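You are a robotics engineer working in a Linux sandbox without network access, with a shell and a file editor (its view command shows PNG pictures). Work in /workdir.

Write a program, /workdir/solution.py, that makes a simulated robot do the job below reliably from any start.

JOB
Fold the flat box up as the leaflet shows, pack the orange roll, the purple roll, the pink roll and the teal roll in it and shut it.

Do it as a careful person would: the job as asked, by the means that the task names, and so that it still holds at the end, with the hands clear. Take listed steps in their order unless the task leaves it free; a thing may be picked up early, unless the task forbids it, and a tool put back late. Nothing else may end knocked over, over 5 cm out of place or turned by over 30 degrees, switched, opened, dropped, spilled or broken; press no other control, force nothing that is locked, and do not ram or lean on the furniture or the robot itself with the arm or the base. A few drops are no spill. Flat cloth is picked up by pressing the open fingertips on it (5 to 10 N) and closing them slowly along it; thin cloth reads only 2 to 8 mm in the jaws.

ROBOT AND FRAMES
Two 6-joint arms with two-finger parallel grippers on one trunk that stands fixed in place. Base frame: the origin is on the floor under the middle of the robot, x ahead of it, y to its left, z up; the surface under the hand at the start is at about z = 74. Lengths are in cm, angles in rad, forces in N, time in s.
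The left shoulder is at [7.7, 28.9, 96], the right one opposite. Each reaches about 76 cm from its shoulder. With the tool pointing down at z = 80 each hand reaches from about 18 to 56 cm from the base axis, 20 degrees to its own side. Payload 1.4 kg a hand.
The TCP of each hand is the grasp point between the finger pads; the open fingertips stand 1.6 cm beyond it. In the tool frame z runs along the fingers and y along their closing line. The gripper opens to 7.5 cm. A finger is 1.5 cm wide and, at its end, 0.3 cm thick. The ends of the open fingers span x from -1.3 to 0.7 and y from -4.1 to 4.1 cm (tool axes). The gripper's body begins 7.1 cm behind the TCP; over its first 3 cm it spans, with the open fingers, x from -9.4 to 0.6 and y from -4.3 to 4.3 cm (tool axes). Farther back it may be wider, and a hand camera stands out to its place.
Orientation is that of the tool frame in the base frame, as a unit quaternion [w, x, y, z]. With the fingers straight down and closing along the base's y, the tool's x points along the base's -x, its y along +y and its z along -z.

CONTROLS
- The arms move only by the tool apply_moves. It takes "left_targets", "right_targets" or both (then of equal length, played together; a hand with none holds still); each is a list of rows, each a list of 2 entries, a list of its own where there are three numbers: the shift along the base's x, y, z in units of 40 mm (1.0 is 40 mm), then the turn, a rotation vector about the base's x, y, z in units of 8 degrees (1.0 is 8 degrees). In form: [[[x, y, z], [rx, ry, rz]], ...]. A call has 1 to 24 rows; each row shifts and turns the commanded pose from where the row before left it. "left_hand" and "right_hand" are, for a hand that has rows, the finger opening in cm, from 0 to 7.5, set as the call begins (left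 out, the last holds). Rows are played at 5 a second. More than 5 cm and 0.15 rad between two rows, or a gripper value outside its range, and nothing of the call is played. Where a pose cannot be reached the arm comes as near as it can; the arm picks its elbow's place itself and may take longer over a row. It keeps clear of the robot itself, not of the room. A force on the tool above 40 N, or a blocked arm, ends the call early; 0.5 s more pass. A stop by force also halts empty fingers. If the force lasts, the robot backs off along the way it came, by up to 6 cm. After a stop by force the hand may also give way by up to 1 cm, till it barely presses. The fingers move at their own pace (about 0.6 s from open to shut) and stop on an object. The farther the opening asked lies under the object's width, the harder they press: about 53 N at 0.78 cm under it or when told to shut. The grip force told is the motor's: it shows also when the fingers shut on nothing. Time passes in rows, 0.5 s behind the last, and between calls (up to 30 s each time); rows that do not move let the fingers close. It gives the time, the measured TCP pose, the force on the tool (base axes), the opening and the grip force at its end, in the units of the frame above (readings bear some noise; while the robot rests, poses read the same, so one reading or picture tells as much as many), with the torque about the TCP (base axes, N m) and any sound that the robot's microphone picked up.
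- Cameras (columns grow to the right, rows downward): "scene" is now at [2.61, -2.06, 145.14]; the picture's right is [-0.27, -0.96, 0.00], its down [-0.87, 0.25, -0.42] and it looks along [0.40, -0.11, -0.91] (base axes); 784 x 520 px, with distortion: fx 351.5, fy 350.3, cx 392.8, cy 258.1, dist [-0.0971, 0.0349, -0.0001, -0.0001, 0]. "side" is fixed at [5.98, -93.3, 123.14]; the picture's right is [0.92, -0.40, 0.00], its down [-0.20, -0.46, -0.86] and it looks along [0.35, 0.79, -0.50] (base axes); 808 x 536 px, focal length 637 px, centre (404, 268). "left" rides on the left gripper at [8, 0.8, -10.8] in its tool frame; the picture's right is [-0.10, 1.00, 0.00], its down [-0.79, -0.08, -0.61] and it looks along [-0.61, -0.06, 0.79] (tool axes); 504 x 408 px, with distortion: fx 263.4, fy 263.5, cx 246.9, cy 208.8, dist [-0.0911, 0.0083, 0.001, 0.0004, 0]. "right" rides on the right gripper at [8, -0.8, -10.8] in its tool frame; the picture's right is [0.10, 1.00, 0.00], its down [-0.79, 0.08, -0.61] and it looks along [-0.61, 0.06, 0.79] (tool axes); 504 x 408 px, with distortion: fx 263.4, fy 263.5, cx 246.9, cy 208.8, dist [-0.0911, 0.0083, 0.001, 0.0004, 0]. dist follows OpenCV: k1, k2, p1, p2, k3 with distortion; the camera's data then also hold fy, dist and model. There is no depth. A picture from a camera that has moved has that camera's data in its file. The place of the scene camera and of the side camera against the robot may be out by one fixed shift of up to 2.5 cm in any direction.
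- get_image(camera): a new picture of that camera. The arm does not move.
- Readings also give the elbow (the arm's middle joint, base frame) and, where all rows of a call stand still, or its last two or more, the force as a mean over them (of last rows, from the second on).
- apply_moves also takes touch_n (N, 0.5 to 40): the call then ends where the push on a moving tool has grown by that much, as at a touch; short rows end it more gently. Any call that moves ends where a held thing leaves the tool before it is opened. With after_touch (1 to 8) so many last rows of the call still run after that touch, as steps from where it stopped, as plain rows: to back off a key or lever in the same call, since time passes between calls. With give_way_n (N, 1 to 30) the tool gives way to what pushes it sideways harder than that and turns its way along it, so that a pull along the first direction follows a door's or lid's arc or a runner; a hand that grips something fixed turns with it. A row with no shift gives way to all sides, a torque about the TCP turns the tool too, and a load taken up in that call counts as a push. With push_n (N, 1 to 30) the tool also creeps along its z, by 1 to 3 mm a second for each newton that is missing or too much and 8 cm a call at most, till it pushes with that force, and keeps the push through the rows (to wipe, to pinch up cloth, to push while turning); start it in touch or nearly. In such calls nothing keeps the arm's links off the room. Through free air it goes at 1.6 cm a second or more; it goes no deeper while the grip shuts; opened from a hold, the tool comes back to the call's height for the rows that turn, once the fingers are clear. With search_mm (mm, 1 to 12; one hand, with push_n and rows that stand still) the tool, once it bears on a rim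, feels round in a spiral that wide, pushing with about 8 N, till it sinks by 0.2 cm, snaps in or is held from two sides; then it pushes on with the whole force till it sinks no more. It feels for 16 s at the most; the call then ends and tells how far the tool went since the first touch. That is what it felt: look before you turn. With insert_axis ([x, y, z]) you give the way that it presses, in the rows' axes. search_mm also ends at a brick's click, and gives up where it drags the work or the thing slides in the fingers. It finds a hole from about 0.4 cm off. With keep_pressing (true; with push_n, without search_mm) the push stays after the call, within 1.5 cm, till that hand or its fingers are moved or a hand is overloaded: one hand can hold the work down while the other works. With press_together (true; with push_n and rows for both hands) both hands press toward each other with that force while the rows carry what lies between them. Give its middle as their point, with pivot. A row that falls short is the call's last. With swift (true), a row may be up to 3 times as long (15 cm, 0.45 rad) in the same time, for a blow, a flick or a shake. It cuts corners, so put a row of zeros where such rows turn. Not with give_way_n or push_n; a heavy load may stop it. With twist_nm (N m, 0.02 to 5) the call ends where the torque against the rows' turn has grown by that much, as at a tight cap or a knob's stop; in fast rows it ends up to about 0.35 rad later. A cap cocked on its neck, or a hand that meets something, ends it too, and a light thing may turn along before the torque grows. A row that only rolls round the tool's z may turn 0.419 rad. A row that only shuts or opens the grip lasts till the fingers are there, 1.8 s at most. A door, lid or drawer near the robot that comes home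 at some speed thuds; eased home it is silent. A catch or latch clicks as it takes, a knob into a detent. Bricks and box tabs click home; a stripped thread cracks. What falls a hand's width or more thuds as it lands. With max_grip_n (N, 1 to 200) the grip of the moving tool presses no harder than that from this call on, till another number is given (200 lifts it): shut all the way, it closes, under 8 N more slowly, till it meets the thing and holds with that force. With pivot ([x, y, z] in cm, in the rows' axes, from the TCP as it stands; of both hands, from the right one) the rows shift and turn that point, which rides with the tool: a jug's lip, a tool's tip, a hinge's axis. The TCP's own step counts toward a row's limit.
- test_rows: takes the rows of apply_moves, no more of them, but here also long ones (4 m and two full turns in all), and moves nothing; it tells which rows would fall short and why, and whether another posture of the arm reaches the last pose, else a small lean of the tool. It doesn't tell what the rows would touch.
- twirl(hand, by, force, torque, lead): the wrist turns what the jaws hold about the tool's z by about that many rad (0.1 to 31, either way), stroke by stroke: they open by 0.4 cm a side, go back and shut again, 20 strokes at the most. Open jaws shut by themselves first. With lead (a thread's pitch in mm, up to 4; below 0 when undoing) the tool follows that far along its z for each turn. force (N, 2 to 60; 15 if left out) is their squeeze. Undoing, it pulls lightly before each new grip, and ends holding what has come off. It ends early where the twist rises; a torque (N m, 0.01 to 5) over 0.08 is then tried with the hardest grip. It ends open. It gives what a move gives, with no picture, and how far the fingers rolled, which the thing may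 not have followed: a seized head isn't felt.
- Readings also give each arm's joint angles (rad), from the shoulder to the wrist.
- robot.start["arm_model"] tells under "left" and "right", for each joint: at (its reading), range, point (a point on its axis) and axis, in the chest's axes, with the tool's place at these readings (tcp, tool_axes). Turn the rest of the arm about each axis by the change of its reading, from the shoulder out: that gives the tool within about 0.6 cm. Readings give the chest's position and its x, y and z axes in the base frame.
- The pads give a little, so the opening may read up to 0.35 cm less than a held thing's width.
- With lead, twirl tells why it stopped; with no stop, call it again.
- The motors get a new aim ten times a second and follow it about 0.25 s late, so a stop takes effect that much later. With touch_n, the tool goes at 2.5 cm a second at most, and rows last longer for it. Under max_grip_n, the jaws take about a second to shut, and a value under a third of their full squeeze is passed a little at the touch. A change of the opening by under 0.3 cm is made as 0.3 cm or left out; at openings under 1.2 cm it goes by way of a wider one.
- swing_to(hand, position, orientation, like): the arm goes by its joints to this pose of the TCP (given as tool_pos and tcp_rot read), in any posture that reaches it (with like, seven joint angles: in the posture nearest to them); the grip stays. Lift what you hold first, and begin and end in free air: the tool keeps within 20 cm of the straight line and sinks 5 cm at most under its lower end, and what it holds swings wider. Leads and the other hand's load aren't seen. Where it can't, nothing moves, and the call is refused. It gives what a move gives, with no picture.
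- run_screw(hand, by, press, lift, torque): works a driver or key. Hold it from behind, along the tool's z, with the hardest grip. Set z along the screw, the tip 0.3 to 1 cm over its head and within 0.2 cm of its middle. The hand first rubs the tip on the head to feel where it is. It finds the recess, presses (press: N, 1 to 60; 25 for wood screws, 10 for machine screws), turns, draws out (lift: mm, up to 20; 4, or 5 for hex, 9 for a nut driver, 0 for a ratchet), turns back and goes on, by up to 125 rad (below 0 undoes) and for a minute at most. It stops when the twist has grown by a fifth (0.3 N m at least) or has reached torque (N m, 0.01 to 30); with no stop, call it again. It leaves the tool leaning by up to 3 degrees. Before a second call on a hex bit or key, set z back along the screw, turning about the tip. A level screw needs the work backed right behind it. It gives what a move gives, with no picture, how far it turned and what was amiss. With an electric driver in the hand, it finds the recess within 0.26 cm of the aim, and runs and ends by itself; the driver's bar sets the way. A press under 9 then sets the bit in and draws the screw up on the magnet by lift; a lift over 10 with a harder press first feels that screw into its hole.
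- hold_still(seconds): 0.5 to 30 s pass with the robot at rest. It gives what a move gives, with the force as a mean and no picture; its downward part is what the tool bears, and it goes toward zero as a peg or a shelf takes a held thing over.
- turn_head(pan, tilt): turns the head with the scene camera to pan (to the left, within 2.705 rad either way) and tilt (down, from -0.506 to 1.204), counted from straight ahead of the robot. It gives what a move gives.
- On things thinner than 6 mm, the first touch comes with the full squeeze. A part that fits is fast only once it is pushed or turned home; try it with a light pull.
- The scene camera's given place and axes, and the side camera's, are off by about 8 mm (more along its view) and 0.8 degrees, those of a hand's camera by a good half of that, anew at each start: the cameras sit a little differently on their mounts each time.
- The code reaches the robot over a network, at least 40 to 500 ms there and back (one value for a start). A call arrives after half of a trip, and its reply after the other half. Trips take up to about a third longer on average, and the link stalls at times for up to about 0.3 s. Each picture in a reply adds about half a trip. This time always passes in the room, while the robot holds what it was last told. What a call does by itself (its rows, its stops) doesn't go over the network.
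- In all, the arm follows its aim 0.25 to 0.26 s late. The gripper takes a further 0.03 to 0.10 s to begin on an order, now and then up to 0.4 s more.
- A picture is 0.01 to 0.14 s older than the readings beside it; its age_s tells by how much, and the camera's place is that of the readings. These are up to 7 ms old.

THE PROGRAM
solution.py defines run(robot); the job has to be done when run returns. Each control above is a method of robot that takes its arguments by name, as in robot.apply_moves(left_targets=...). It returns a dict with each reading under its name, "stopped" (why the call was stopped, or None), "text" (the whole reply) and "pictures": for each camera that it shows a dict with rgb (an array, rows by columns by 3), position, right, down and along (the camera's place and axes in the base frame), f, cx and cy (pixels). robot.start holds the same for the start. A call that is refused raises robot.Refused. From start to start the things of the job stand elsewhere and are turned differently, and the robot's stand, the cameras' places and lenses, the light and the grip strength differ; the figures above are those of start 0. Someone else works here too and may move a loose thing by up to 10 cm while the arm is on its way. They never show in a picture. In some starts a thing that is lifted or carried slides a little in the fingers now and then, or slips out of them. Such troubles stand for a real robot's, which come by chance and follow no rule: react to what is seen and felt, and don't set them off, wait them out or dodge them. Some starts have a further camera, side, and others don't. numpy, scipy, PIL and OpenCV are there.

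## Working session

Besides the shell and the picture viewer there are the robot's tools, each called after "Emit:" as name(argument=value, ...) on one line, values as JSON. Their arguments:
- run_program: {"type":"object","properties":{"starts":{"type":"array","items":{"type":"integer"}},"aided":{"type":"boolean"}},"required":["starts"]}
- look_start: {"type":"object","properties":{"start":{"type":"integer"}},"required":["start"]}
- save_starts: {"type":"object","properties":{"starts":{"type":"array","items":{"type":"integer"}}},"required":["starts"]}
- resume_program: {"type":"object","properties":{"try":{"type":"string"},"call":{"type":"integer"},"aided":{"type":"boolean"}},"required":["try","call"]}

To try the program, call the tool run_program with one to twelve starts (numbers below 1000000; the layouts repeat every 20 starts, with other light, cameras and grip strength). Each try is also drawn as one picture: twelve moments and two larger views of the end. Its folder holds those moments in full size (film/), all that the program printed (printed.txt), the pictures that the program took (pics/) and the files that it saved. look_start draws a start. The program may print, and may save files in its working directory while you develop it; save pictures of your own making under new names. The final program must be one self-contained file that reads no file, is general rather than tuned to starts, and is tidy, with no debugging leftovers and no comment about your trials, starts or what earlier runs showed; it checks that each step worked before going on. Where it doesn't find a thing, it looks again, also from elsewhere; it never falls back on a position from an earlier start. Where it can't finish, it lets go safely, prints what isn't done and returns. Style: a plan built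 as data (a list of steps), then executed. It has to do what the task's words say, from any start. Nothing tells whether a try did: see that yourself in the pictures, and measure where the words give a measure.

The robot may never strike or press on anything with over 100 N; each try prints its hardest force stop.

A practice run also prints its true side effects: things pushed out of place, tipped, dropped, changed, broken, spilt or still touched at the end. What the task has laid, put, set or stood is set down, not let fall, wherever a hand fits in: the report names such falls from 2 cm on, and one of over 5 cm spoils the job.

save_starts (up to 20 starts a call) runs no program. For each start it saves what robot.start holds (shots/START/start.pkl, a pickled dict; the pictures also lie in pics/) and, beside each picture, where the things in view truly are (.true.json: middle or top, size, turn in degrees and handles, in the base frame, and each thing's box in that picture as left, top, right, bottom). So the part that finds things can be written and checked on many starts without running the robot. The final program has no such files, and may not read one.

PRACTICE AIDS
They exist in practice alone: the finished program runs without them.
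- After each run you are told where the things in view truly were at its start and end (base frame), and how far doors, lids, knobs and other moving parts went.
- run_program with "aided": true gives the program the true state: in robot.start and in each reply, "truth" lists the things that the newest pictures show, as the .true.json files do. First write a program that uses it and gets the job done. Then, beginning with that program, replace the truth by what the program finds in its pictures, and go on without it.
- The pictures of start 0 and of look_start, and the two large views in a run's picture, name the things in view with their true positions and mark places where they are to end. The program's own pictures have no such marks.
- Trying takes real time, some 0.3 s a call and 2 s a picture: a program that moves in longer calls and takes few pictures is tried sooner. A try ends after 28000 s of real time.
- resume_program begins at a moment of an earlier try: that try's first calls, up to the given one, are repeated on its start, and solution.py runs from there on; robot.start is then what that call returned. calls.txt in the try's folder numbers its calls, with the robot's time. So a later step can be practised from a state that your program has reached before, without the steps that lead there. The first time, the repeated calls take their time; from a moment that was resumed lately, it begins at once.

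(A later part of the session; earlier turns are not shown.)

```bash
cd /workdir && cat src/g_front.py src/g_pack.py src/h_lid.py
```

```text
# ---------------------------------------------------------------- rolling the front wall over the ears

FRONT = ["front wall", "wall top", "inner wall"]

# The outer finger holds the front wall while the inner one comes over it. Each row: the wall's angle, how far up it
# the outer fingertip is, the hand's roll, its opening, and the outward force and the torque that it exerts.
LIFTING = np.array([(85, 2.9, -58, WIDE, -4.5, 20), (88, 2.7, -66, 6.6, -4, 14), (89, 2.7, -66, 5.8, -4, 14),
                    (90, 2.7, -66, 5.0, -4, 14), (90, 2.7, -64, 4.3, -4, 14)])
ROLLING = np.array([(90, 2.7, -52, 3.7, -3, 12), (89, 2.7, -38, 3.5, -2, 12), (88, 2.7, -26, 3.4, -1, 12),
                    (88, 2.7, -16, 3.2, 0, 10), (88, 2.2, -5, 3.0, 0, 8)])
CLOSING = np.array([(89, 2.1, 0, opening, -1, 8) for opening in (2.9, 2.5, 2.1, 1.7, 1.35)])
SHEARING = np.array([(90, 2.1, roll, 1 + roll / 30, -1, 8 + 5 * roll) for roll in (0, 4, 8, 12)])


def hold_base(robot, arm, poses):
    """Press the base down with the other hand, out of the way of these poses."""
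    holder = robot.other(arm)
    holds = (brace_pose(robot, holder, [(x, y) for x in (0, -3, 3)], joints_of(arm, poses), 20) for y in (0, -2, -4, -6))
    brace(robot, holder, next((hold for hold in holds if hold is not None), None), 20, .15 * robot.box.R[:, 1])


def raise_front(robot):
    """Pinch the inner wall's lifted edge, crease the wall top by it, and then the front wall."""
    closed = vec(6, 47, 12)

    def depth(cut):
        return min(2.2, (cut.edge(cut.rests)[1] + HALF) / cos(25), (cut.widths[-1] - .6) * sin(cut.rests.sum() + 25))

    def pose(cut, angles, back=0):
        return cut.pinch(angles, angles.sum() - 90, depth(cut), back)[0]

    def curled(roll):
        return vec(9, roll + 71, 10)

    def rate(cut):
        rolls = np.arange(10, 31, 5)
        poses = [cut.pinch(cut.rests, -25, depth(cut), back)[0] for back in (6, 0)] + [pose(cut, vec(52, 48, 0))]
        cut.most = rolls[np.minimum.accumulate(cut.room(poses + [pose(cut, curled(roll)) for roll in rolls], 4, 0, NAMES))[3:] > 0].max(initial=0)
        return cut.most and cut.most + 40 * (cut.arm.name == "left") - abs(cut.lean) / 3 - abs(cut.along)

    cut = choose(sections(robot, FRONT, leans=range(-30, 31, 10)), rate, "raise the front wall")
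    arm, deep, over, lifted_wall = cut.arm, depth(cut), curled(cut.most), vec(52, 48, 0)
    note("raise", arm.name, cut.along, cut.lean, cut.flip, cut.most, round(deep, 1))
    hold_base(robot, arm, [pose(cut, closed, 7), pose(cut, over), pose(cut, lifted_wall), pose(cut, lifted_wall, 5)])
    take_edge(robot, cut, -25, deep, closed, 0)

    def bend(angles, force, twist):
        goal = cut.pinch(angles, angles.sum() - 90, deep)[0]
        if arm.margin(arm.joints(*goal)) > 0:
            robot.move(arm, goal, step=.5, swing=5, load=cut.load(goal, cut.corners(angles)[1], force, twist), wait=2)

    for angles in np.linspace(closed, over, 6):
        bend(angles, (-5, -1.5), 20)
    eased = vec(12, 60, 3)
    bend(eased, (0, 3), 5)
    for angles in np.linspace(eased, lifted_wall, 4)[1:]:
        bend(angles, 4.8 * heading(angles[0] + 90), 0)
    rests = np.maximum(cut.rests, springs_back_to(np.maximum(over, lifted_wall)))
    bend(rests, (0, 0), 0)
    robot.move(arm, grip=4, wait=3)
    robot.move(arm, cut.pinch(rests, rests.sum() - 90, deep, 5)[0], step=1.2)
    robot.box = robot.box.folded(dict(zip(FRONT, rests)))


def roll_front(robot):
    """Raise the front wall with one finger, turn the inner wall down with the other and squeeze the tabs home."""
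    rest = robot.box.angles["front wall"]

    def pose(cut, angle, height, roll, opening, *_, back=0):
        tip = height * heading(angle) + HALF * heading(angle - 90)
        corner = (WIDTH["front wall"] + .2) * heading(angle) + HALF * heading(angle - 90)
        tip = tip + heading(roll) * max(0, (corner - tip) @ heading(roll))
        return cut.pose(tip, roll, opening / 2, back)

    start = vec(max(rest - 10, 10), 3.1, -45, WIDE, 0, 0)
    stages = np.vstack([np.linspace(np.r_[rest, start[1:]], LIFTING[0], 4)[1:], LIFTING[1:]])
    stages[:3, 4:] = [(-5.5 * sin(angle), 20) for angle in stages[:3, 0]]

    def poses(cut):
        return [pose(cut, *start, back=6)] + [pose(cut, *stage) for stage in (start, *stages, *ROLLING, SHEARING[0], SHEARING[-1])]

    def rate(cut):
        room = cut.room(poses(cut), 5, 8, NAMES).min()
        return room if room < 0 else min(room, 1) + 3 * (cut.arm.name == "left") + 2 - abs(cut.lean) / 20 - abs(cut.along) / 5

    cut = choose(sections(robot, FRONT, leans=range(-30, 31, 10)), rate, "roll the front wall")
    arm = cut.arm
    note("roll", arm.name, cut.along, cut.lean, cut.flip)
    hold_base(robot, arm, poses(cut)[::3] + poses(cut)[-1:])
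    robot.travel(arm, poses(cut)[0], WIDE)
    robot.look(arm.name)
    cut.aim()
    robot.move(arm, poses(cut)[1], step=1, wait=1)
    robot.settle(arm, .25)
    inward = 0

    def go(stage, push=0, **options):
        """Go to a stage with a downward push; how far outward and upward of it the hand stays."""
        trace(stage, round(inward, 1), round(push, 1))
        goal = pose(cut, *stage)
        load = cut.load(goal, (0, 0), (stage[4] - 1.5 * inward, -push), stage[5] + 5 * inward)
        try:
            robot.move(arm, goal, step=.5, swing=4, load=load, **{"grip": stage[3], "squeeze": 200, "wait": 1, **options})
        except Stopped:
            pass
        error = arm.now[0] - goal[0] + TIP * (arm.now[1] - goal[1])[:, 2]
        return error @ cut.out, error[2]

    for stage in stages:
        for _ in range(3):
            out = go(stage)[0]
            if stage[0] < 80 or out < .35:
                break
            inward = min(inward + min(out, 1), 2)
        if out > 1.5 and stage[0] > 80:
            raise Failed("the front wall does not rise")
    push = 0
    for stage in ROLLING:
        for _ in range(9 if stage[1] < 2.5 else 2):
            up = go(stage, push)[1]
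            if up < .3:
                break
            push = min(push + min(3 * up, 2.5), 22)
    if up > .6:
        raise Failed("the inner wall does not go down")
    save(robot, "down")
    push, inward = push / 2 * (up > -1), 0
    for stage in CLOSING:
        for _ in range(3):
            up = go(stage, push)[1]
            push = np.clip(push + np.clip(2 * up, -2, 2), -2, 15)
            if up < .4:
                break
    save(robot, "caged")
    for stage in SHEARING:
        go(stage, 4, grip=0, squeeze=22, wait=2 if stage[2] else 5)
    robot.move(arm, grip=3, load=arm.load * [1, 1, 1, 0, 0, 0], wait=3)
    robot.move(arm, wait=2)
    robot.rise(arm, 6)
    robot.box = robot.box.folded(dict.fromkeys(FRONT + ["far side", "near side", "far front ear", "near front ear"], 90))


def press_home(robot):
    """Press on the wall top with both fingertips until the inner wall's tabs click into their slots."""
    arm = robot.arms["right"]
    let_go(robot)
    options = [placed(robot.box.at((0, 8.2, 4.3)), tool(robot.box.R[:, 0], 0, lean, flip)) for lean in (0, -15, 15) for flip in (1, -1)]
    pose = choose(options, lambda p: min(1, merit(robot, arm, [p, lifted(p, 5)], other=False)) * -p[1][2, 2] ** 9, "press the wall top")
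    robot.make_way(arm, [pose, lifted(pose, 5)])
    robot.travel(arm, lifted(pose, 5), WIDE)
    robot.look(arm.name)
    pose = placed(robot.box.at((0, 8.2, 4.3)), pose[1])
    robot.move(arm, lifted(pose, 1), wait=1)
    robot.settle(arm, .2)
    pose = lifted(pose, robot.land(arm, pose))
    for force in (5, 10, 15, 20, 24, 28):
        robot.move(arm, pose, load=wrench(-UP * force, TIP * pose[1][:, 2]), wait=1)
    robot.move(arm, wait=4)
    robot.rise(arm)


# ---------------------------------------------------------------- packing the rolls

SPOTS = {"orange": (-3.3, -3.3), "purple": (3.3, -3.3), "teal": (3.3, 3.3), "pink": (-3.3, 3.3)}
ON_ROLL, OVER_WALLS = vec(-.35, 0, TIP - .8), 5.5

# Points on a finger's lower part: x, distance beyond the pad, z (tool axes).
FINGER_POINTS = np.array([(x, y, z) for z, edge, thick in ((1.7, -.7, .28), (1, -1.4, .38), (0, -2.1, .55), (-1, -2.8, .75),
                                                            (-2, -3.5, 1.15), (-3.5, -4.5, 1.75), (-5, -5.8, 2.35))
                          for x in np.linspace(edge, .55, 5) for y in (0, thick)])


def on_roll(middle, heading, lean):
    return placed(vec(*middle[:2], ROLL_FLOOR + 1.45), tool(turn(UP, heading) @ X, 0, lean), ON_ROLL)


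def grasp_ratings(robot, arm, colour, middle, lean, opening):
    """For each heading of the jaws, how well the hand takes a roll at this place."""
    poses = [on_roll(middle, heading, lean) for heading in range(0, 360, 15)]
    q = np.array([joints_of(arm, [lifted(pose, by) for pose in poses]) for by in (0, OVER_WALLS)])
    finger = FINGER_POINTS + Y * opening / 2
    points = np.array([p + np.vstack([finger, finger * [1, -1, 1]]) @ R.T for p, R in poses])
    gaps = [robot.box.distances(points)[..., 1:].min(-1)]
    gaps += [cylinder_distance(points, place, ROLL_RADIUS, ROLL_FLOOR + ROLL_HEIGHT) for name, place in robot.rolls.items() if name != colour]
    room = robot.clearance(arm, q, opening, touching=NAMES + ["rolls"], other=False).min(0)
    return np.min([arm.margin(q).min(0) * 10 - .5, room, 2 * np.min(gaps, (0, 2)) - .3, np.full(len(poses), 1.8)], 0)


def plan_carry(robot, colour):
    """A rating, and the arm, the lean and the two headings that take a roll to its place in the box."""
    options = []
    for arm in robot.arms.values():
        for lean in range(-35, 36, 7):
            takes = grasp_ratings(robot, arm, colour, robot.rolls[colour], lean, WIDE)
            puts = grasp_ratings(robot, arm, colour, robot.box.at((*SPOTS[colour], 0)), lean, 6.4)
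            room = min(takes.max(), puts.max())
            headings = [15 * ratings.argmax() for ratings in (takes, puts)]
            options.append((room if room < 0 else room + 2 - abs(lean) / 35 + .3 * (arm.name == "left"), arm, lean, *headings))
    return max(options, key=lambda option: option[0])


def see_rolls(robot, view, floors=None):
    """Note where the rolls are that show in a picture, and name them."""
    found = {colour: find_roll(view, colour) for colour in SPOTS}
    found = {colour: place for colour, place in found.items() if place is not None}
    robot.rolls.update(found)
    return found


def holds_roll(arm):
    return abs(arm.opening + .2 - 2 * ROLL_RADIUS) < .7


def pack(robot, colour):
    """Take a roll across its rim and set it down at its place in the box."""
    rating, arm, lean, taking, putting = plan_carry(robot, colour)
    if rating < 0:
        raise Failed(f"no way to carry the {colour} roll")
    note("pack", colour, arm.name, lean, taking, putting, round(rating, 1))
    expected, spot = robot.rolls[colour], vec(*SPOTS[colour], 0)
    robot.make_way(arm, [lifted(on_roll(*where, lean), 3) for where in ((expected, taking), (robot.box.at(spot), putting))])
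    robot.travel(arm, lifted(on_roll(expected, taking, lean), OVER_WALLS), WIDE)
    if colour not in see_rolls(robot, robot.view(arm.name)) or np.linalg.norm(robot.rolls[colour] - expected) > 3:
        raise Failed(f"the {colour} roll is not where it was")
    grasp = on_roll(robot.rolls[colour], taking, lean)
    robot.move(arm, lifted(grasp, 2.6), step=1, wait=1)
    robot.settle(arm, .35)
    robot.move(arm, grasp, step=.6, wait=2)
    robot.move(arm, grip=0, squeeze=20, wait=6)
    if not holds_roll(arm):
        robot.move(arm, grip=WIDE, wait=3)
        robot.rise(arm, OVER_WALLS)
        raise Failed(f"the fingers missed the {colour} roll")
    del robot.rolls[colour]
    robot.rise(arm, OVER_WALLS)
    robot.travel(arm, lifted(on_roll(robot.box.at(spot), putting, lean), OVER_WALLS))
    if not holds_roll(arm):
        raise Failed(f"the {colour} roll slipped")
    view = robot.view(arm.name)
    p, R = arm.now
    held = p + R @ ON_ROLL
    seen = find_roll(view, colour, held[2] - 1.45)
    askew = np.zeros(2) if seen is None else R[:2, 0] * np.clip((seen - held[:2]) @ R[:2, 0], -1.2, 1.2)
    trace("askew", askew, seen is None)
    snap(robot, robot.look(arm.name, view=view))
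    down = on_roll(robot.box.at(spot)[:2] - askew, putting, lean)
    robot.move(arm, lifted(down, OVER_WALLS - .5), lifted(down, 2.9), step=.6, wait=1)
    robot.settle(arm, .3)
    robot.move(arm, lifted(down, -.4), step=.5, wait=3)
    robot.move(arm, grip=6.4, wait=4)
    robot.rise(arm, OVER_WALLS)
    robot.move(arm, wait=1)
    see_rolls(robot, robot.view(arm.name))


# ---------------------------------------------------------------- the back wall and the lid
# The lid has no catch. The flap is creased only so far that it still springs against the inner wall, which holds the lid.

LID_CREASE, FLAP_CREASE, WALL_TOP = -12.58, -28.85, 4.22
AJAR, TUCKING, CAGE = 60, 70, 4.5
STYLES = [(lean, flip) for lean in range(-40, 41, 10) for flip in (1, -1)]


def carried(pose, before, after, name):
    """Where a pose gets to that rides on a panel."""
    k = NAMES.index(name)
    Q = after.turns[k] @ before.turns[k].T
    return after.shifts[k] + Q @ (pose[0] - before.shifts[k]), Q @ pose[1]


def raise_back(robot):
    """Pinch the flap's raised edge, crease the flap, and stand the lid and the back wall up by it."""
    over, eased = vec(100), vec(58)
    first = np.clip(robot.box.angles["flap"] - 40, -25, 0)

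    def depth(cut):
        return min(2.2, (cut.edge(cut.rests)[1] + HALF) / cos(first), (cut.widths[-1] - .6) * sin(cut.rests.sum() - first))

    def lifting(cut, most, back=0):
        pose = cut.pinch(eased, eased[0] - 90, deep, back)[0]
        boxes = [robot.box.folded({"back wall": wall, "lid": min(wall / 2, 12)}) for wall in np.arange(0, most + 1, 7.)]
        return [carried(pose, robot.box, box, "lid") for box in boxes]

    def rate(cut):
        poses = [cut.pinch(start, first, deep, back)[0] for back in (6, 0)] + [cut.pinch(over, over[0] - 90, deep)[0]]
        room = np.minimum(cut.room(poses + lifting(cut, 63), 3, also=family("back wall")),
                          np.r_[1, 1, 1, cut.room(lifting(cut, 63, 4), 3, also=family("back wall"))])
        cut.most = 7 * (np.argmax(np.r_[room, -1] < 0) - 4)
        return cut.most - 40 - abs(cut.lean) / 4 - abs(cut.along)

    cuts = sections(robot, ["flap"], leans=range(-30, 31, 10))
    start, deep = cuts[0].rests, depth(cuts[0])
    cut = choose(cuts, rate, "raise the back wall")
    arm, holder = cut.arm, robot.other(cut.arm)
    note("back", arm.name, cut.along, cut.lean, cut.flip, cut.most, round(deep, 1))
    holds = ((most, brace_pose(robot, holder, [(x, y) for x in (0, -3, 3)], joints_of(arm, lifting(cut, most)[::-2] + lifting(cut, most - 28, 4)[-1:]), 8))
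             for most in range(cut.most, 42, -7) for y in (1, 4))
    cut.most, hold = next((pair for pair in holds if pair[1] is not None), (0, None))
    brace(robot, holder, hold, 8)
    closed = vec(90 + first)
    take_edge(robot, cut, first, deep, closed, 3)
    steer(robot, cut, closed, over, deep, 3, wait=2)
    steer(robot, cut, over, eased, deep, 0)
    path, away = lifting(cut, cut.most), lifting(cut, cut.most, 4)
    for i in range(0, len(path), 4):
        robot.move(arm, *path[i:i + 4], swing=4, wait=1)
    wall = springs_back_to(cut.most) - 5
    back = int(wall / 7)
    robot.move(arm, *path[:back - 1:-1], swing=4, wait=1)
    robot.move(arm, grip=3, wait=3)
    robot.move(arm, away[back], step=1.2)
    robot.box = robot.box.folded({"flap": eased[0], "back wall": wall, "lid": 6})
    let_go(robot)


def on_lid(box, wall, lid, along, roll, lean, flip, gap=0):
    """The open hand behind the lid with its front fingertip along from the lid's crease, and the load that closes the lid."""
    box = box.folded({"back wall": wall, "lid": lid})
    gap += max(0, (WIDTH["lid"] - along) * np.tan(np.radians(110 - wall - lid - roll)))
    tip = box.on("lid", (0, LID_CREASE - along, -HALF - gap))
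    pose = placed(tip, tool(box.R[:, 1], roll, lean, flip), (.55 * np.sign(lean * flip), flip * (WIDE / 2 + HALF), TIP))
    return pose, wrench(box.turns[NAMES.index("lid")][:, 2] * 18 / along * (wall > 85), tip - pose[0])


def astride_back(lid):
    """The wall's and the lid's angles, the front fingertip's place and the roll, with the rear fingertip on the back wall."""
    alongs = np.arange(4, 9, .02)
    spans = vec(.2, 1.4) + alongs[:, None] * heading(90 - lid) + HALF * heading(180 - lid)
    i = np.abs(np.linalg.norm(spans, axis=1) - WIDE - HALF).argmin()
    return 90, lid, alongs[i], np.degrees(np.arctan2(spans[i, 1], spans[i, 0]))


def on_corner(box, lid, flap, depth, lean, flip, gap=0, opening=CAGE):
    """The hand round the lid's front corner: one fingertip on the lid, the other against the flap, depth lower down."""
    tilt = np.degrees(np.arcsin(depth / opening))
    down = (depth - HALF + HALF * cos(flap)) / sin(flap)
    past = max(down - WIDTH["flap"], 0)
    out = (down - past) * cos(flap) + HALF * sin(flap) - past * sin(flap) * sin(tilt) / cos(tilt)
    tip = box.folded({"lid": lid + 90 - box.angles["back wall"]}).on("lid", (0, FLAP_CREASE - out - gap, depth - HALF))
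    return placed(tip, tool(-box.R[:, 1], tilt + lid - 90, lean, flip), (.55 * np.sign(lean * flip), -flip * opening / 2, TIP))


def lid_stages(box):
    """The stages of the hand that brings the lid down, from just behind where the lid is."""
    wall, lid = (box.angles[name] for name in ("back wall", "lid"))
    first = min(lid, 10)
    stages = [(a, first, np.interp(a + first, (15, 45), (15.2, 14)), 35) for a in np.linspace(min(wall, 60) - 5, 88, 7)]
    stages += [(90, a, np.interp(a, (12, 50), (14, 5.5)), 33) for a in np.linspace(first + 6, 52, 8)] + [astride_back(AJAR)]
    return [stage for stage in stages if stage[0] + stage[1] > min(wall + lid, 110) - 20]


def sweep(box, style):
    stages = lid_stages(box)
    p, R = on_lid(box, *stages[0], *style, .5)[0]
    p = p + UP * max(0, TABLE + 1 - (p + R @ vec(0, -style[1] * WIDE / 2, TIP))[2])
    return [(p - 5 * R[:, 2], R), (p, R)] + [on_lid(box, *stage, *style)[0] for stage in stages[1:]]


def lower_lid(robot):
    """With the left hand holding the box, the right one stands the back wall up and brings the lid most of the way down."""
    arm, helper = robot.arms["right"], robot.arms["left"]
    style = choose(STYLES, lambda s: min(1, merit(robot, arm, sweep(robot.box, s), other=False)) * (100 - abs(s[0])), "shut the lid")
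    note("shut", style)
    later = [robot.box.folded({"back wall": 90, "lid": a}) for a in (45, AJAR, AJAR + 8)]
    hold = brace_pose(robot, helper, [(x, 8.3, WALL_TOP) for x in (0, -4, 4)], joints_of(arm, sweep(robot.box, style)[::-3]), 10, later)
    brace(robot, helper, hold, 10, -.2 * robot.box.R[:, 1])
    wall, lid = (robot.box.angles[name] for name in ("back wall", "lid"))
    if wall + lid < 60:
        robot.travel(arm, placed(robot.box.at((0, -26, 19)), tool(robot.box.R[:, 1], 25, *style)), WIDE)
        snap(robot, robot.look(arm.name, {"back wall": (wall - 20, wall + 15), "lid": (lid - 12, lid + 12)}))
    robot.travel(arm, sweep(robot.box, style)[0], WIDE)
    robot.move(arm, sweep(robot.box, style)[1], step=1, wait=1)
    for stage in lid_stages(robot.box)[1:]:
        pose, load = on_lid(robot.box, *stage, *style)
        trace(np.round(stage))
        robot.move(arm, pose, load=load, step=.8, wait=1)
    robot.move(arm, (pose[0] + .5 * robot.box.R[:, 1], pose[1]), load=load + wrench(robot.box.R[:, 1]), wait=3)
    robot.box = robot.box.folded({"back wall": 90, "lid": AJAR + 2})
    robot.bracing = None
    robot.move(helper, wait=3)
    p, R = helper.pose(helper.goal)
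    robot.move(helper, (p + robot.box.R @ vec(0, 1, 1.5), R), (p + robot.box.R @ vec(0, 4, 3), R), step=1)


def tucking_poses(box, style):
    ready = on_corner(box, AJAR + 2, box.angles["flap"], 2.5, *style, .6)
    stages = (TUCKING, 55, 1.6), (TUCKING, 110, 2.4), (85, 120, 1.2), (90, 90, -.1)
    return [lifted(ready, 2.5)] + [on_corner(box, *stage, *style) for stage in stages]


def tuck_flap(robot, style, beyond):
    """The left hand pushes the flap under the lid and lowers it in behind the inner wall, while the right one backs the box."""
    backer, arm = robot.arms["right"], robot.arms["left"]
    flap, forward = robot.box.angles["flap"], robot.box.R[:, 1]
    robot.move(arm, lifted(on_corner(robot.box, robot.box.angles["lid"], flap, 2.3, *style, .6), .5), step=.8, wait=1)
    robot.settle(arm, .35, 2)
    backing = backer.pose(backer.goal)[1] @ vec(0, 0, TIP) - forward * WIDE / 2
    front, rear = (vec(0, side * style[1] * CAGE / 2, TIP) for side in (-1, 1))

    def go(lid, flap, depth, gap, push, press):
        """How far short of its aim the front fingertip stays, and how far above its aim the rear one."""
        trace(round(lid), round(flap), depth, round(push, 1), round(press, 1))
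        goal = on_corner(robot.box, lid, flap, depth, *style, gap)
        inward, down = robot.box.folded({"lid": lid}).turns[NAMES.index("lid")].T[1:]
        loads = {"left": wrench(push * inward, goal[1] @ front) + wrench(press * down, goal[1] @ rear),
                 "right": wrench(.7 * push * forward, backing)}
        robot.play({"left": np.linspace(arm.goal, arm.joints(*goal), 5)[1:], "right": [backer.goal]}, loads=loads, wait=1)
        shift, swing = arm.now[0] - goal[0], arm.now[1] - goal[1]
        return -(shift + swing @ front) @ inward, (shift + swing @ rear)[2]

    push, press = 1.5, 0
    go(TUCKING, flap, 1.6, .6, 0, 0)
    for angle, depth, gap in ((flap + 15, 2, 0), (85, 2.3, -beyond / 2), (100, 2.4, -beyond)):
        for _ in range(5):
            short, high = go(TUCKING, angle, depth, gap, push, press)
            push = np.clip(push + np.clip(3 * short, -1.5, 1.5), 0, 11)
            press = np.clip(press + np.clip(1.5 * high, -1, 1), -4, 3)
            if short < .25:
                break
    for lid, depth, more in ((77, 2.4, 1), (81, 2.3, 2), (85, 1.2, 5)):
        go(lid, 100, depth, -beyond, push, press + more)
    go(85, 90, 1.2, 1, 0, 1)
    robot.rise(arm, 7)
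    robot.box = robot.box.folded({"lid": 84, "flap": 96})


def shut_lid(robot):
    arm = robot.arms["left"]
    lower_lid(robot)
    save(robot, "ajar")
    tucks(robot)


def tucks(robot):
    arm = robot.arms["left"]

    def rate(style):
        poses, shut = tucking_poses(robot.box, style), robot.box.folded({"lid": 90})
        return min(1, merit(robot, arm, poses, CAGE, box=shut, other=False), merit(robot, arm, poses[:4], CAGE, box=shut)) * (100 - abs(style[0]))

    style = choose(STYLES, rate, "tuck the flap in")
    for beyond in (.3, .7, 1.1, 1.5, None):
        robot.travel(arm, tucking_poses(robot.box, style)[0], CAGE)
        snap(robot, robot.look(arm.name, {"lid": (AJAR - 10, 92), "flap": (25, 100)}, 1))
        note("tuck", style, *(f"{n} {robot.box.angles[n]:.0f}/{truebox(robot).angles[n]:.0f}" for n in ("back wall", "lid", "flap")), robot.box.place, robot.seen.agree, robot.seen.count)
        if robot.box.angles["back wall"] + robot.box.angles["lid"] > 165:
            break
        if beyond is None:
            raise Failed("the flap does not go in")
        tuck_flap(robot, style, beyond)
    robot.move(robot.arms["right"], wait=2)
    robot.rise(robot.arms["right"], 8)
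    pose = on_corner(robot.box.folded({"back wall": 90}), 90, 90, -.1, *style, .55)
    robot.move(arm, lifted(pose, 2.5), step=1, wait=1)
    robot.settle(arm, .3, 2)
    for force in (3, 7, 11):
        robot.move(arm, pose, step=.6, load=wrench(-UP * force, TIP * pose[1][:, 2]), wait=2)
    robot.move(arm, wait=4)
    robot.rise(arm, 8)
    robot.box = robot.box.folded({"back wall": 90, "lid": 90, "flap": 88})
```

```bash
cd /workdir && cat devbot.py common.py mock.py dw.py; for f in e3[3-9].py e40.py e41.py; do echo "## $f"; cat $f; done; cat cc.sh c.sh l.sh
```

```text
# ======== dev harness
import pickle,glob,sys,traceback
np.set_printoptions(precision=2,suppress=True,linewidth=200)
TRUE={'left side':'far side','right side':'near side','left front ear':'far front ear','right front ear':'near front ear','left back ear':'far back ear','right back ear':'near back ear','left lid wing':'far wing','right lid wing':'near wing','lid flap':'flap'}
class Api:
    def __init__(s,r): s.r=r; s.start=r.start; s.T={}; s.n=0; s.t=r.start['time_s']; s.see(r.start); s.ex=None; s.keys=set()
    def see(s,o):
        s.fresh=set()
        for t in o.get('truth') or []:
            n=t['name'].replace('flat box ',''); n=TRUE.get(n,n); s.T[n]=t; s.fresh.add(n)
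    def __getattr__(s,name):
        def f(**k):
            s.k=k; o=getattr(s.r,name)(**k); s.n+=1; s.see(o); s.t=o.get('time_s',s.t); s.o=o
            if o.get('stopped'): print('STOP',s.n,o['stopped'][:110])
            ex=[l for l in o['text'].split('\n') if l.split(':')[0] not in o and l.strip()] if name=='apply_moves' else s.ex
            if ex and ex!=s.ex: print('TEXT',s.n,[l[:200] for l in ex[:3]])
            s.ex=ex
            for key in o:
                if key not in s.start and key not in('stopped','text','truth','heard','taken') and 'stop' not in key and 'mean' not in key and 'allow' not in key and (key not in s.keys or 'reach' in key): s.keys.add(key); print('KEY',s.n,key,str(o[key])[:200])
            if o.get('heard'): print('HEARD',s.n,o['heard'])
            return o
        return f
HIST={}
def save(r,tag=''):
    st=dict(arms={h:{k:v for k,v in a.__dict__.items()} for h,a in r.arms.items()},box=r.box and (r.box.place,r.box.angles),rest={k:v for k,v in r.__dict__.items() if k not in('api','arms','box','seen','bracing')},bracing=r.bracing and r.bracing.name,n=r.api.n,T=r.api.T)
    HIST[r.api.t]=pickle.dumps(st); pickle.dump(HIST,open('state.pkl','wb'))
    if tag: print(f'== {tag}: call {r.api.n}')
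def boot(robot):
    if robot.start['time_s']==0: r=Robot(Api(robot))
    else:
        r=Robot.__new__(Robot); r.api=Api(robot); r.arms={h:Arm.__new__(Arm) for h in HANDS}
        H=pickle.load(open(glob.glob(f'/workdir/runs/{RESUME}*/state.pkl')[0],'rb')); HIST.update({t:v for t,v in H.items() if t<=robot.start['time_s']+.7})
        st=pickle.loads(HIST[max(HIST)]); assert abs(max(HIST)-robot.start['time_s'])<1.5,(max(HIST),robot.start['time_s'])
        for h,a in st['arms'].items(): r.arms[h].__dict__.update({'unsure':False,**a})
        r.clicks=0; r.box=st['box'] and Box(*st['box']); r.__dict__.update(st['rest']); r.bracing=r.arms.get(st.get('bracing')); r.api.n=st['n']; r.api.T={**st['T'],**r.api.T}
    globals()["CUR"]=r; return r
def truebox(r):
    T=r.api.T; b=T['flat box']
    return Box([*b['centre'][:2],(b['yaw']+360)%360-180],{n:T[n]['now'] if n in T else 0. for n in NAMES[1:]})
def say(r,tag,arm=None,parts=(),extra=''):
    T=r.api.T; out=f'{r.api.n} {tag}:'
    if arm:
        p,R=arm.now; g=arm.pose(arm.goal)
        out+=f' dp{((p-g[0])@r.box.R).round(1)} dr{(np.degrees(rotation_vector(R@g[1].T))@r.box.R).round(0)} F{(arm.felt[:3]@r.box.R).round(0)} o{arm.opening:.2f} g{arm.squeeze:.0f}'
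    out+=' | '+' '.join(f"{n}={T[n]['now']:.0f}{'' if n in r.api.fresh else '*'}/{r.box.angles[n]:.0f}" for n in parts if n in T)
    if 'flat box' in T: b=truebox(r); out+=f" B{b.place[:2]}{b.place[2]:.0f}/{r.box.place.round(1)}"
    print(out,extra)
_bf=best_fit
def best_fit(view,box,prior,loose,ranges):
    if not globals().get('MOCK') and 'flat box' in CUR.api.T:
        d={k:v for k,v in view.__dict__.items() if k not in('brown','light')}
        pickle.dump((d,box.place,box.angles,prior,loose,ranges,truebox(CUR).angles,CUR.api.fresh),open(f'look_{CUR.api.n:03d}.pkl','wb'))
    return _bf(view,box,prior,loose,ranges)
SHORT={'far side':'fs','near side':'ns','far front ear':'ffe','near front ear':'nfe','far back ear':'fbe','near back ear':'nbe','front wall':'fw','wall top':'wt','inner wall':'iw','back wall':'bw','lid':'lid','far wing':'fwg','near wing':'nwg','flap':'flap'}
_take=Robot.take; LAST={}
def V(v,d=1): return ','.join(f'{x:.{d}f}'.replace('-0.0','0.0') if d else str(int(round(x))) for x in v)
def take(r,reply):
    _take(r,reply); api=r.api; fr=[f for f in traceback.extract_stack()[:-1] if f.name not in('play','move','<module>')][-1]
    out=f'{api.n} {fr.name}:{fr.lineno}'; B=r.box.R if r.box else np.eye(3)
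    for h,a in r.arms.items():
        if h+'_targets' in api.k or api.k.get('hand')==h:
            p,R=a.now; g=a.pose(a.goal)
            out+=f' {h[0].upper()}{len(api.k.get(h+"_targets",[]))} e{V((p+TIP*R[:,2]-g[0]-TIP*g[1][:,2])@B)} r{V(np.degrees(rotation_vector(R@g[1].T))@B,0)} F{V(a.felt[:3]@B,0)} T{V(a.felt[3:]@B,0)} o{a.opening:.1f}g{a.squeeze:.0f}'
            d=np.linalg.norm(a.told[0]-a.reading[0])
            if d>6: out+=f' d{d:.0f}/{np.linalg.norm(rotation_vector(a.told[1]@a.reading[1].T)):.2f}/{np.abs(a.joints(*a.told)-a.joints(*a.reading)).max():.2f}'
    ch=[n for n in SHORT if n in api.T and abs(api.T[n]['now']-LAST.get(n,0))>.9]; LAST.update({n:api.T[n]['now'] for n in ch})
    out+=' | '+' '.join(f'{SHORT[n]}{LAST[n]:.0f}' for n in ch)
    if 'flat box' in api.T:
        b=np.r_[truebox(r).place,api.T['flat box']['centre'][2]-74.1]
        if np.abs((b-LAST.get('b',0))*[1,1,.3,1.5]).max()>.25: out+=' B'+V(b[:3+(b[3]>.15)]); LAST['b']=b
    open('log.txt','a').write(out+'\n'); return reply
Robot.take=take
def note(*a): print(*a); print('#',*a,file=open('log.txt','a'))
def snap(r,fit,name=None):
    view,box=fit.view,fit.box
    s=1.3; im=cv2.resize(view.rgb[:,:,::-1],None,fx=s,fy=s); P,N,O=card_edges(view,box)
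    if len(P):
        off,ok=edge_offsets(view,P,N,3)
        for u,o,k in zip(view.project(P),off,ok): cv2.circle(im,tuple(int(v) for v in (u+.5)*s),1,(0,255,0) if k and abs(o)<1.5 else (0,0,255),-1)
    cv2.imwrite(f'fit_{r.api.n:03d}{name or ""}.png',im)
def trace(*a): print('#',*a,file=open('log.txt','a'))
def probe(r,arm):
    "hand pose against the box, seen by its own camera"
    if globals().get('MOCK'): return
    view=r.view(arm.name); box=r.box.folded(truebox(r).angles)
    fit=_bf(view,box,np.diag(vec(.8,.8,.5,.04,.04,.04)**2),{},{}); snap(r,fit)
    p,R=arm.now; Q=fit.view.R@view.R.T; p=fit.view.eye+Q@(p-view.eye); R=Q@R
    tips=[(p+R@vec(0,s*arm.opening/2,TIP)-box.origin)@box.R for s in (1,-1)]
    trace('probe tips',V(tips[0],2),V(tips[1],2),'z',V(R[:,2]@box.R,2),'shift',V(fit.change[:3]@box.R),V(np.degrees(fit.change[3:])@box.R),f'{fit.agree}/{fit.count}')
def calibrate(r,arm,spots):
    for (x,y,z),head,roll,lean in spots:
        opts=[placed(r.box.at((x+dx,y+dy,z)),tool(turn(UP,head+dh)@Y,roll,lean+dl)) for dx in (0,-4,4) for dy in (0,5) for dh in (0,-25,25) for dl in (0,-15,-30,-45,15)]
        ok=[o for o in opts if merit(r,arm,[o])>1]
        r.travel(arm,ok[0],WIDE); f=r.look(arm.name,slid=0); snap(r,f)
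        note('cal',arm.name,f'{np.degrees(arm.offset).round(1)} {f.change[:3]} {np.degrees(f.change[3:]).round(1)} {f.agree}/{f.count}')
def drag(r,arm,goal):
    a=r.box; b=Box(goal,a.angles); R=tool(Y)
    def P(box,h,z): return placed(box.at((0,0,z)),turn(UP,box.place[2]+h)@R)
    h=choose((0,30,-30,60,-60,90,-90),lambda h:merit(r,arm,[P(a,h,4),P(a,h,.3),P(b,h,.3)]),'drag')
    r.travel(arm,P(a,h,3),WIDE); r.move(arm,P(a,h,.3),step=.5,load=wrench(-UP*5),wait=2)
    way=unit(b.origin-a.origin)
    r.move(arm,P(b,h,.3),step=.5,swing=2,load=wrench(-UP*5+way*2),wait=2)
    r.move(arm,load=wrench(-UP*2),wait=2); r.move(arm,P(b,h,9),step=1); r.box=b; r.look(arm.name,slid=1.5)
def sync(r,tag=''):
    "take the truth for the box"
    if globals().get('MOCK'): save(r,tag); return
    r.api.hold_still(seconds=.5) if 0 else None
    t=truebox(r); d=t.place-r.box.place
    note(tag,' '.join(f'{SHORT[n]}{t.angles[n]:.0f}/{r.box.angles[n]:.0f}' for n in SHORT if t.angles[n]>1 or r.box.angles[n]>1),'slid',d.round(1))
    r.box=t if np.hypot(*d[:2])>3.5 else r.box.folded(t.angles); save(r,tag)
def begin(robot):
    r=boot(robot); R=r.arms['right']; L=r.arms['left']
    if not r.box:
        r.box=truebox(r); r.doubt[:3,:3]=np.diag(vec(1,1,2)**2)
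        r.leaflet=vec(r.api.T['label roll tray']['centre'][0]+17,0,74),vec(-.866,0,.5)
        pass
        r.park(R)
        calibrate(r,L,[((0,6,14),-50,0,-15),((0,8,9),0,-20,0),((0,8,9),-110,15,-20)]); r.park(L)
        calibrate(r,R,[((2,0,16),0,0,0),((0,-4,8),90,15,0),((-2,-8,8),-60,-20,0),((0,-18,9),0,15,-20)])
        drag(r,R,(38.5,-17,-5)); save(r,'dragged')
    if not getattr(r,'rolls',0): r.rolls={n[:-5]:vec(*t['centre'][:2]) for n,t in r.api.T.items() if n.endswith(' roll')}
    return r,R,L
def passes(r,chain,want,lift=14,n=7,most=163):
    for i in range(n):
        a=sum(r.box.angles[c] for c in chain)
        if a>=want: return
        if a<lift: fold(r,chain)
        elif a<55: curl(r,chain)
        else: flatten(r,chain,most); most+=5
        sync(r,'pass')
    raise Failed(str(chain))
"""Dry run without physics: renders the box that the program believes in. usage: mock.py start | mock.py run call"""
import sys,pickle,json,glob,os,copy,numpy as np,cv2
from scipy.spatial.transform import Rotation as Rt
G={'__name__':'sol'}; exec(compile(open('/workdir/solution.py').read(),'solution.py','exec'),G)
def frames():
    import types
    f=sys._getframe()
    while f: yield types.SimpleNamespace(name=f.f_code.co_name,f_locals=f.f_locals); f=f.f_back
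class Mock:
    Refused=Exception
    def __init__(s,i):
        s.start=st=pickle.load(open(f'/workdir/shots/{i}/start.pkl','rb')); T={}
        for f in glob.glob(f'/workdir/shots/{i}/pics/*.true.json'):
            for t in json.load(open(f))['things']: T[t['name']]=t
        st['truth']=list(T.values()); s.o={k:copy.deepcopy(v) for k,v in st.items() if k not in('pictures','truth','arm_model')}; s.o['text']=''
        s.P={h:(np.array(st[h+'_tool_pos']),Rt.from_quat(np.roll(st[h+'_tcp_rot'],-1)).as_matrix()) for h in('left','right')}
    def reply(s):
        r=G.get('CUR')
        for h,a in r.arms.items():
            p,R=a.pose(a.aim); s.P[h]=p,R; s.o[h+'_tool_pos']=list(p); s.o[h+'_tcp_rot']=list(np.roll(Rt.from_matrix(R).as_quat(),1)); s.o[h+"_force"]=[0,0,8 if any(f.name=='land' and f.f_locals.get('height',1)<.1 for f in frames()) else 0]; s.o[h+'_torque']=[0,0,0]
        s.o['time_s']+=1; s.o['stopped']=None; return dict(s.o)
    def apply_moves(s,**k):
        for h in s.P:
            if h+'_hand' in k: assert h+'_targets' in k; s.o[h+'_opening']=next((f.f_locals['opening'] for f in frames() if 0),k[h+'_hand'])
            s.o[h+'_opening']=next((f.f_locals['opening']-.25 for f in frames() if f.name=='fold' and h+'_targets' in k and 'waits' in f.f_locals and not any(g.name=='lift_thumb' for g in frames())),s.o[h+'_opening'])
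            assert len(k.get(h+'_targets',[]))<=24 and np.isfinite(np.array(k.get(h+'_targets',[0]))).all()
        if os.environ.get('OFF'):
            for h,a in G['CUR'].arms.items():
                if h+'_targets' in k:
                    p,R=a.pose(a.aim); o=a.told[0]-p; l=getattr(s,h,o*0); setattr(s,h,o)
                    if np.linalg.norm(o)>3: print(G['CUR'].api.n+1,len(k[h+'_targets']),o.round(1),'%.1f d%.1f rot%.0f'%(np.linalg.norm(o),np.linalg.norm(o-l),np.degrees(np.linalg.norm(G['rotation_vector'](a.told[1]@R.T)))))
        return s.reply()
    def swing_to(s,**k): return s.reply()
    def hold_still(s,**k): return s.reply()
    def get_image(s,camera):
        r=G['CUR']; pic=dict(s.start['pictures'][camera])
        if camera in s.P:
            a=r.arms[camera]; p,R=a.pose(a.aim); C=R@a.camera[1]; pic.update(position=p+R@a.camera[0],right=C[:,0],down=C[:,1],along=C[:,2])
            if len(a.mounts)<5: a.mounts=[np.zeros(3)]*5
        v=G['View'](pic); W,H=v.size
        if camera in s.P: p,R=a.pose(a.aim+a.offset); v.eye,v.R=p+R@(a.camera[0]+np.median(a.mounts,0)),R@a.camera[1]
        im=np.full((H*2,W*2,3),120,'u1'); b=r.box; Q=[]
        for n,pn in G['PANELS'].items():
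            o=np.array(pn[3]); o=np.concatenate([np.linspace(x,y,8)[:-1] for x,y in zip(o,np.roll(o,-1,0))]); F=[b.on(n,np.c_[o,o[:,0]*0+z]) for z in(.15,-.15)]
            F.sort(key=lambda f:-np.linalg.norm(f.mean(0)-v.eye)); Q.append((n!='base',abs(b.angles.get(n,0))>5,-np.linalg.norm(F[0].mean(0)-v.eye),F))
        px=lambda P:np.int32(v.project(P)*2+1)
        for q in sorted(Q,key=lambda q:q[:3]):
            cv2.fillPoly(im,[px(q[3][0])],(50,45,40) if q[1] else (170,135,95)); cv2.fillPoly(im,[px(q[3][1])],(170,135,95))
            if not q[0]:
                for sl in G['SLOTS']: cv2.fillPoly(im,[px(b.on('base',np.c_[sl,[.15]*4]))],(60,60,60))
        pic['rgb']=cv2.resize(im,(int(W),int(H)),interpolation=cv2.INTER_AREA); return dict(pictures={camera:pic},text='',time_s=s.o['time_s'])
os.makedirs('/tmp/mock',exist_ok=True); os.chdir('/tmp/mock'); G['MOCK']=True
m=Mock(int(sys.argv[1]))
if len(sys.argv)>2:
    H=pickle.load(open(glob.glob(f'/workdir/runs/{G["RESUME"]}*/state.pkl')[0],'rb')); t=[t for t,v in H.items() if pickle.loads(v)['n']==int(sys.argv[2])][0]
    m.start['time_s']=m.o['time_s']=t; m.start['truth']=[]
G['run'](m)
"all of src with a saved state: r=state('082',call)"
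import pickle,glob,json,sys,time
for f in sorted(glob.glob('/workdir/src/[a-y]_*.py')): exec(open(f).read())
np.set_printoptions(precision=2,suppress=True,linewidth=190)
def note(*a): print(*a)
def trace(*a): pass
def state(run,call=None):
    H=pickle.load(open(glob.glob(f'/workdir/runs/{run}*/state.pkl')[0],'rb')); S=[pickle.loads(H[t]) for t in sorted(H)]
    st=[s for s in S if call is None or s['n']<=call][-1]
    r=Robot.__new__(Robot); r.arms={h:Arm.__new__(Arm) for h in HANDS}
    for h,a in st['arms'].items(): r.arms[h].__dict__.update({'unsure':False,**a})
    r.box=Box(*st['box']); r.__dict__.update(st['rest']); r.bracing=None; r.rolls=getattr(r,'rolls',0) or {n[:-5]:vec(*t['centre'][:2]) for n,t in st['T'].items() if n.endswith(' roll')}
    return r,r.arms['right'],r.arms['left']
## e33.py
RESUME="079"
def run(robot):
    r,R,L=begin(robot)
    try:
        for n in ('far back ear','near back ear'): fold_ear(r,n); sync(r,'ear')
        raise_back(r); sync(r,'back')
        shut_lid(r); r.api.hold_still(seconds=10); r.park(R); r.api.get_image(camera='scene'); sync(r,'shut')
    except Failed as e: print('FAILED',e)
## e34.py
RESUME="082"
def run(robot):
    r,R,L=begin(robot)
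    try:
        for n in ('far front ear','near front ear','near back ear'): fold_ear(r,n); sync(r,'ear')
        let_go(r); sync(r,'ears')
        for i in range(7):
            if sum(r.box.angles[c] for c in FRONT)>=15: break
            fold(r,FRONT[1:]); sync(r,'pass')
        raise_front(r); sync(r,'raised')
        roll_front(r); sync(r,'rolled')
        press_home(r); sync(r,'home')
        for n in ('far wing','near wing'): passes(r,[n],88,most=168)
        while r.box.angles['flap']<14: fold(r,['flap']); sync(r,'pass')
        raise_back(r); sync(r,'back')
    except Failed as e: print('FAILED',e)
## e35.py
RESUME="083"
def run(robot):
    r,R,L=begin(robot)
    try:
        for n in ('far wing','near wing','flap'):
            for cap in (11,11):
                fold(r,[n],cap); sync(r,'pass')
                if r.box.angles[n]>10: break
    except Failed as e: print('FAILED',e)
## e36.py
RESUME="083"
def run(robot):
    r,R,L=begin(robot)
    try:
        for i in range(2):
            roll_front(r); sync(r,'rolled')
            if r.box.angles['front wall']>80: break
        press_home(r); sync(r,'home')
    except Failed as e: print('FAILED',e)
## e37.py
RESUME="088"
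def run(robot):
    r,R,L=begin(robot)
    try:
        let_go(r)
        drag(r,R,(42,-16,5)); sync(r,'dragged')
        for n in ('far wing','near wing'): passes(r,[n],88,most=168,n=10)
        for i in range(8):
            if r.box.angles['flap']>=14: break
            fold(r,['flap']); sync(r,'pass')
        raise_back(r); sync(r,'back')
    except Failed as e: print('FAILED',e)
## e38.py
RESUME="089"
def run(robot):
    r,R,L=begin(robot)
    try:
        raise_back(r); sync(r,'back')
        shut_lid(r); sync(r,'shut')
        r.park(L); r.park(R); r.api.hold_still(seconds=3); sync(r,'end')
    except Failed as e: print('FAILED',e)
## e39.py
RESUME="093"
def rolls(r):
    b=truebox(r); note('rolls',*[f"{n[:3]} {V((vec(*t['centre'])-b.origin)@b.R)} t{t['tilt']}"+(f" seen {V((vec(*r.rolls[n[:-5]],74)-r.box.origin)[:2]@r.box.R[:2,:2])};" if n[:-5] in r.rolls else '') for n,t in r.api.T.items() if n.endswith(' roll') and t['centre'][1]<0])
def run(robot):
    r,R,L=begin(robot)
    try:
        for c in ('purple','pink','teal'):
            if globals().get('MOCK'): r.rolls[c]=r.box.at((*SPOTS[c],0))[:2]
            else: pack(r,c); rolls(r); save(r,'packed')
        shut_lid(r); sync(r,'shut')
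        r.park(L); r.park(R); r.api.hold_still(seconds=3); sync(r,'end')
    except Failed as e: print('FAILED',e)
## e40.py
RESUME="094"
def run(robot):
    r,R,L=begin(robot)
    try:
        shut_lid(r); sync(r,'shut')
        r.park(L); r.park(R); r.api.hold_still(seconds=20); sync(r,'end')
    except Failed as e: print('FAILED',e)
## e41.py
RESUME=""
def run(robot):
    r=boot(robot)
    r.park(r.arms['right']); r.park(r.arms['left'])
    r.take(r.api.turn_head(pan=-.15,tilt=1.08))
    v=r.view('scene')
    pickle.dump(({k:x for k,x in v.__dict__.items() if k not in('brown','light')},r.api.T),open('scene.pkl','wb'))
#!/bin/bash
W=${W:-165} ./c.sh $1 $2 $3 | grep -vE "^[0-9]+ (land|settle|travel|recover|brace|rise|let_go)" | sed -E 's/ d[0-9./]+//'
#!/bin/bash
# compact log with the trace comment at the end of each line
./l.sh $1 $2 $3 | awk '/^#/{m=$0; gsub(/ +/," ",m); next}{print $0, m; m=""}' | sed -E 's/:[0-9]+ / /' | cut -c1-${W:-170}
#!/bin/bash
# print the newest run's call log: l.sh [from call] [to call] [run]
d=$(ls -d runs/${3:-*}* | tail -1); awk -v a=${1:-0} -v b=${2:-99999} '$1=="#"{if(n>=a-1&&n<=b)print;next}{n=$1} n>=a&&n<=b' $d/log.txt | cut -c1-${W:-190}
```

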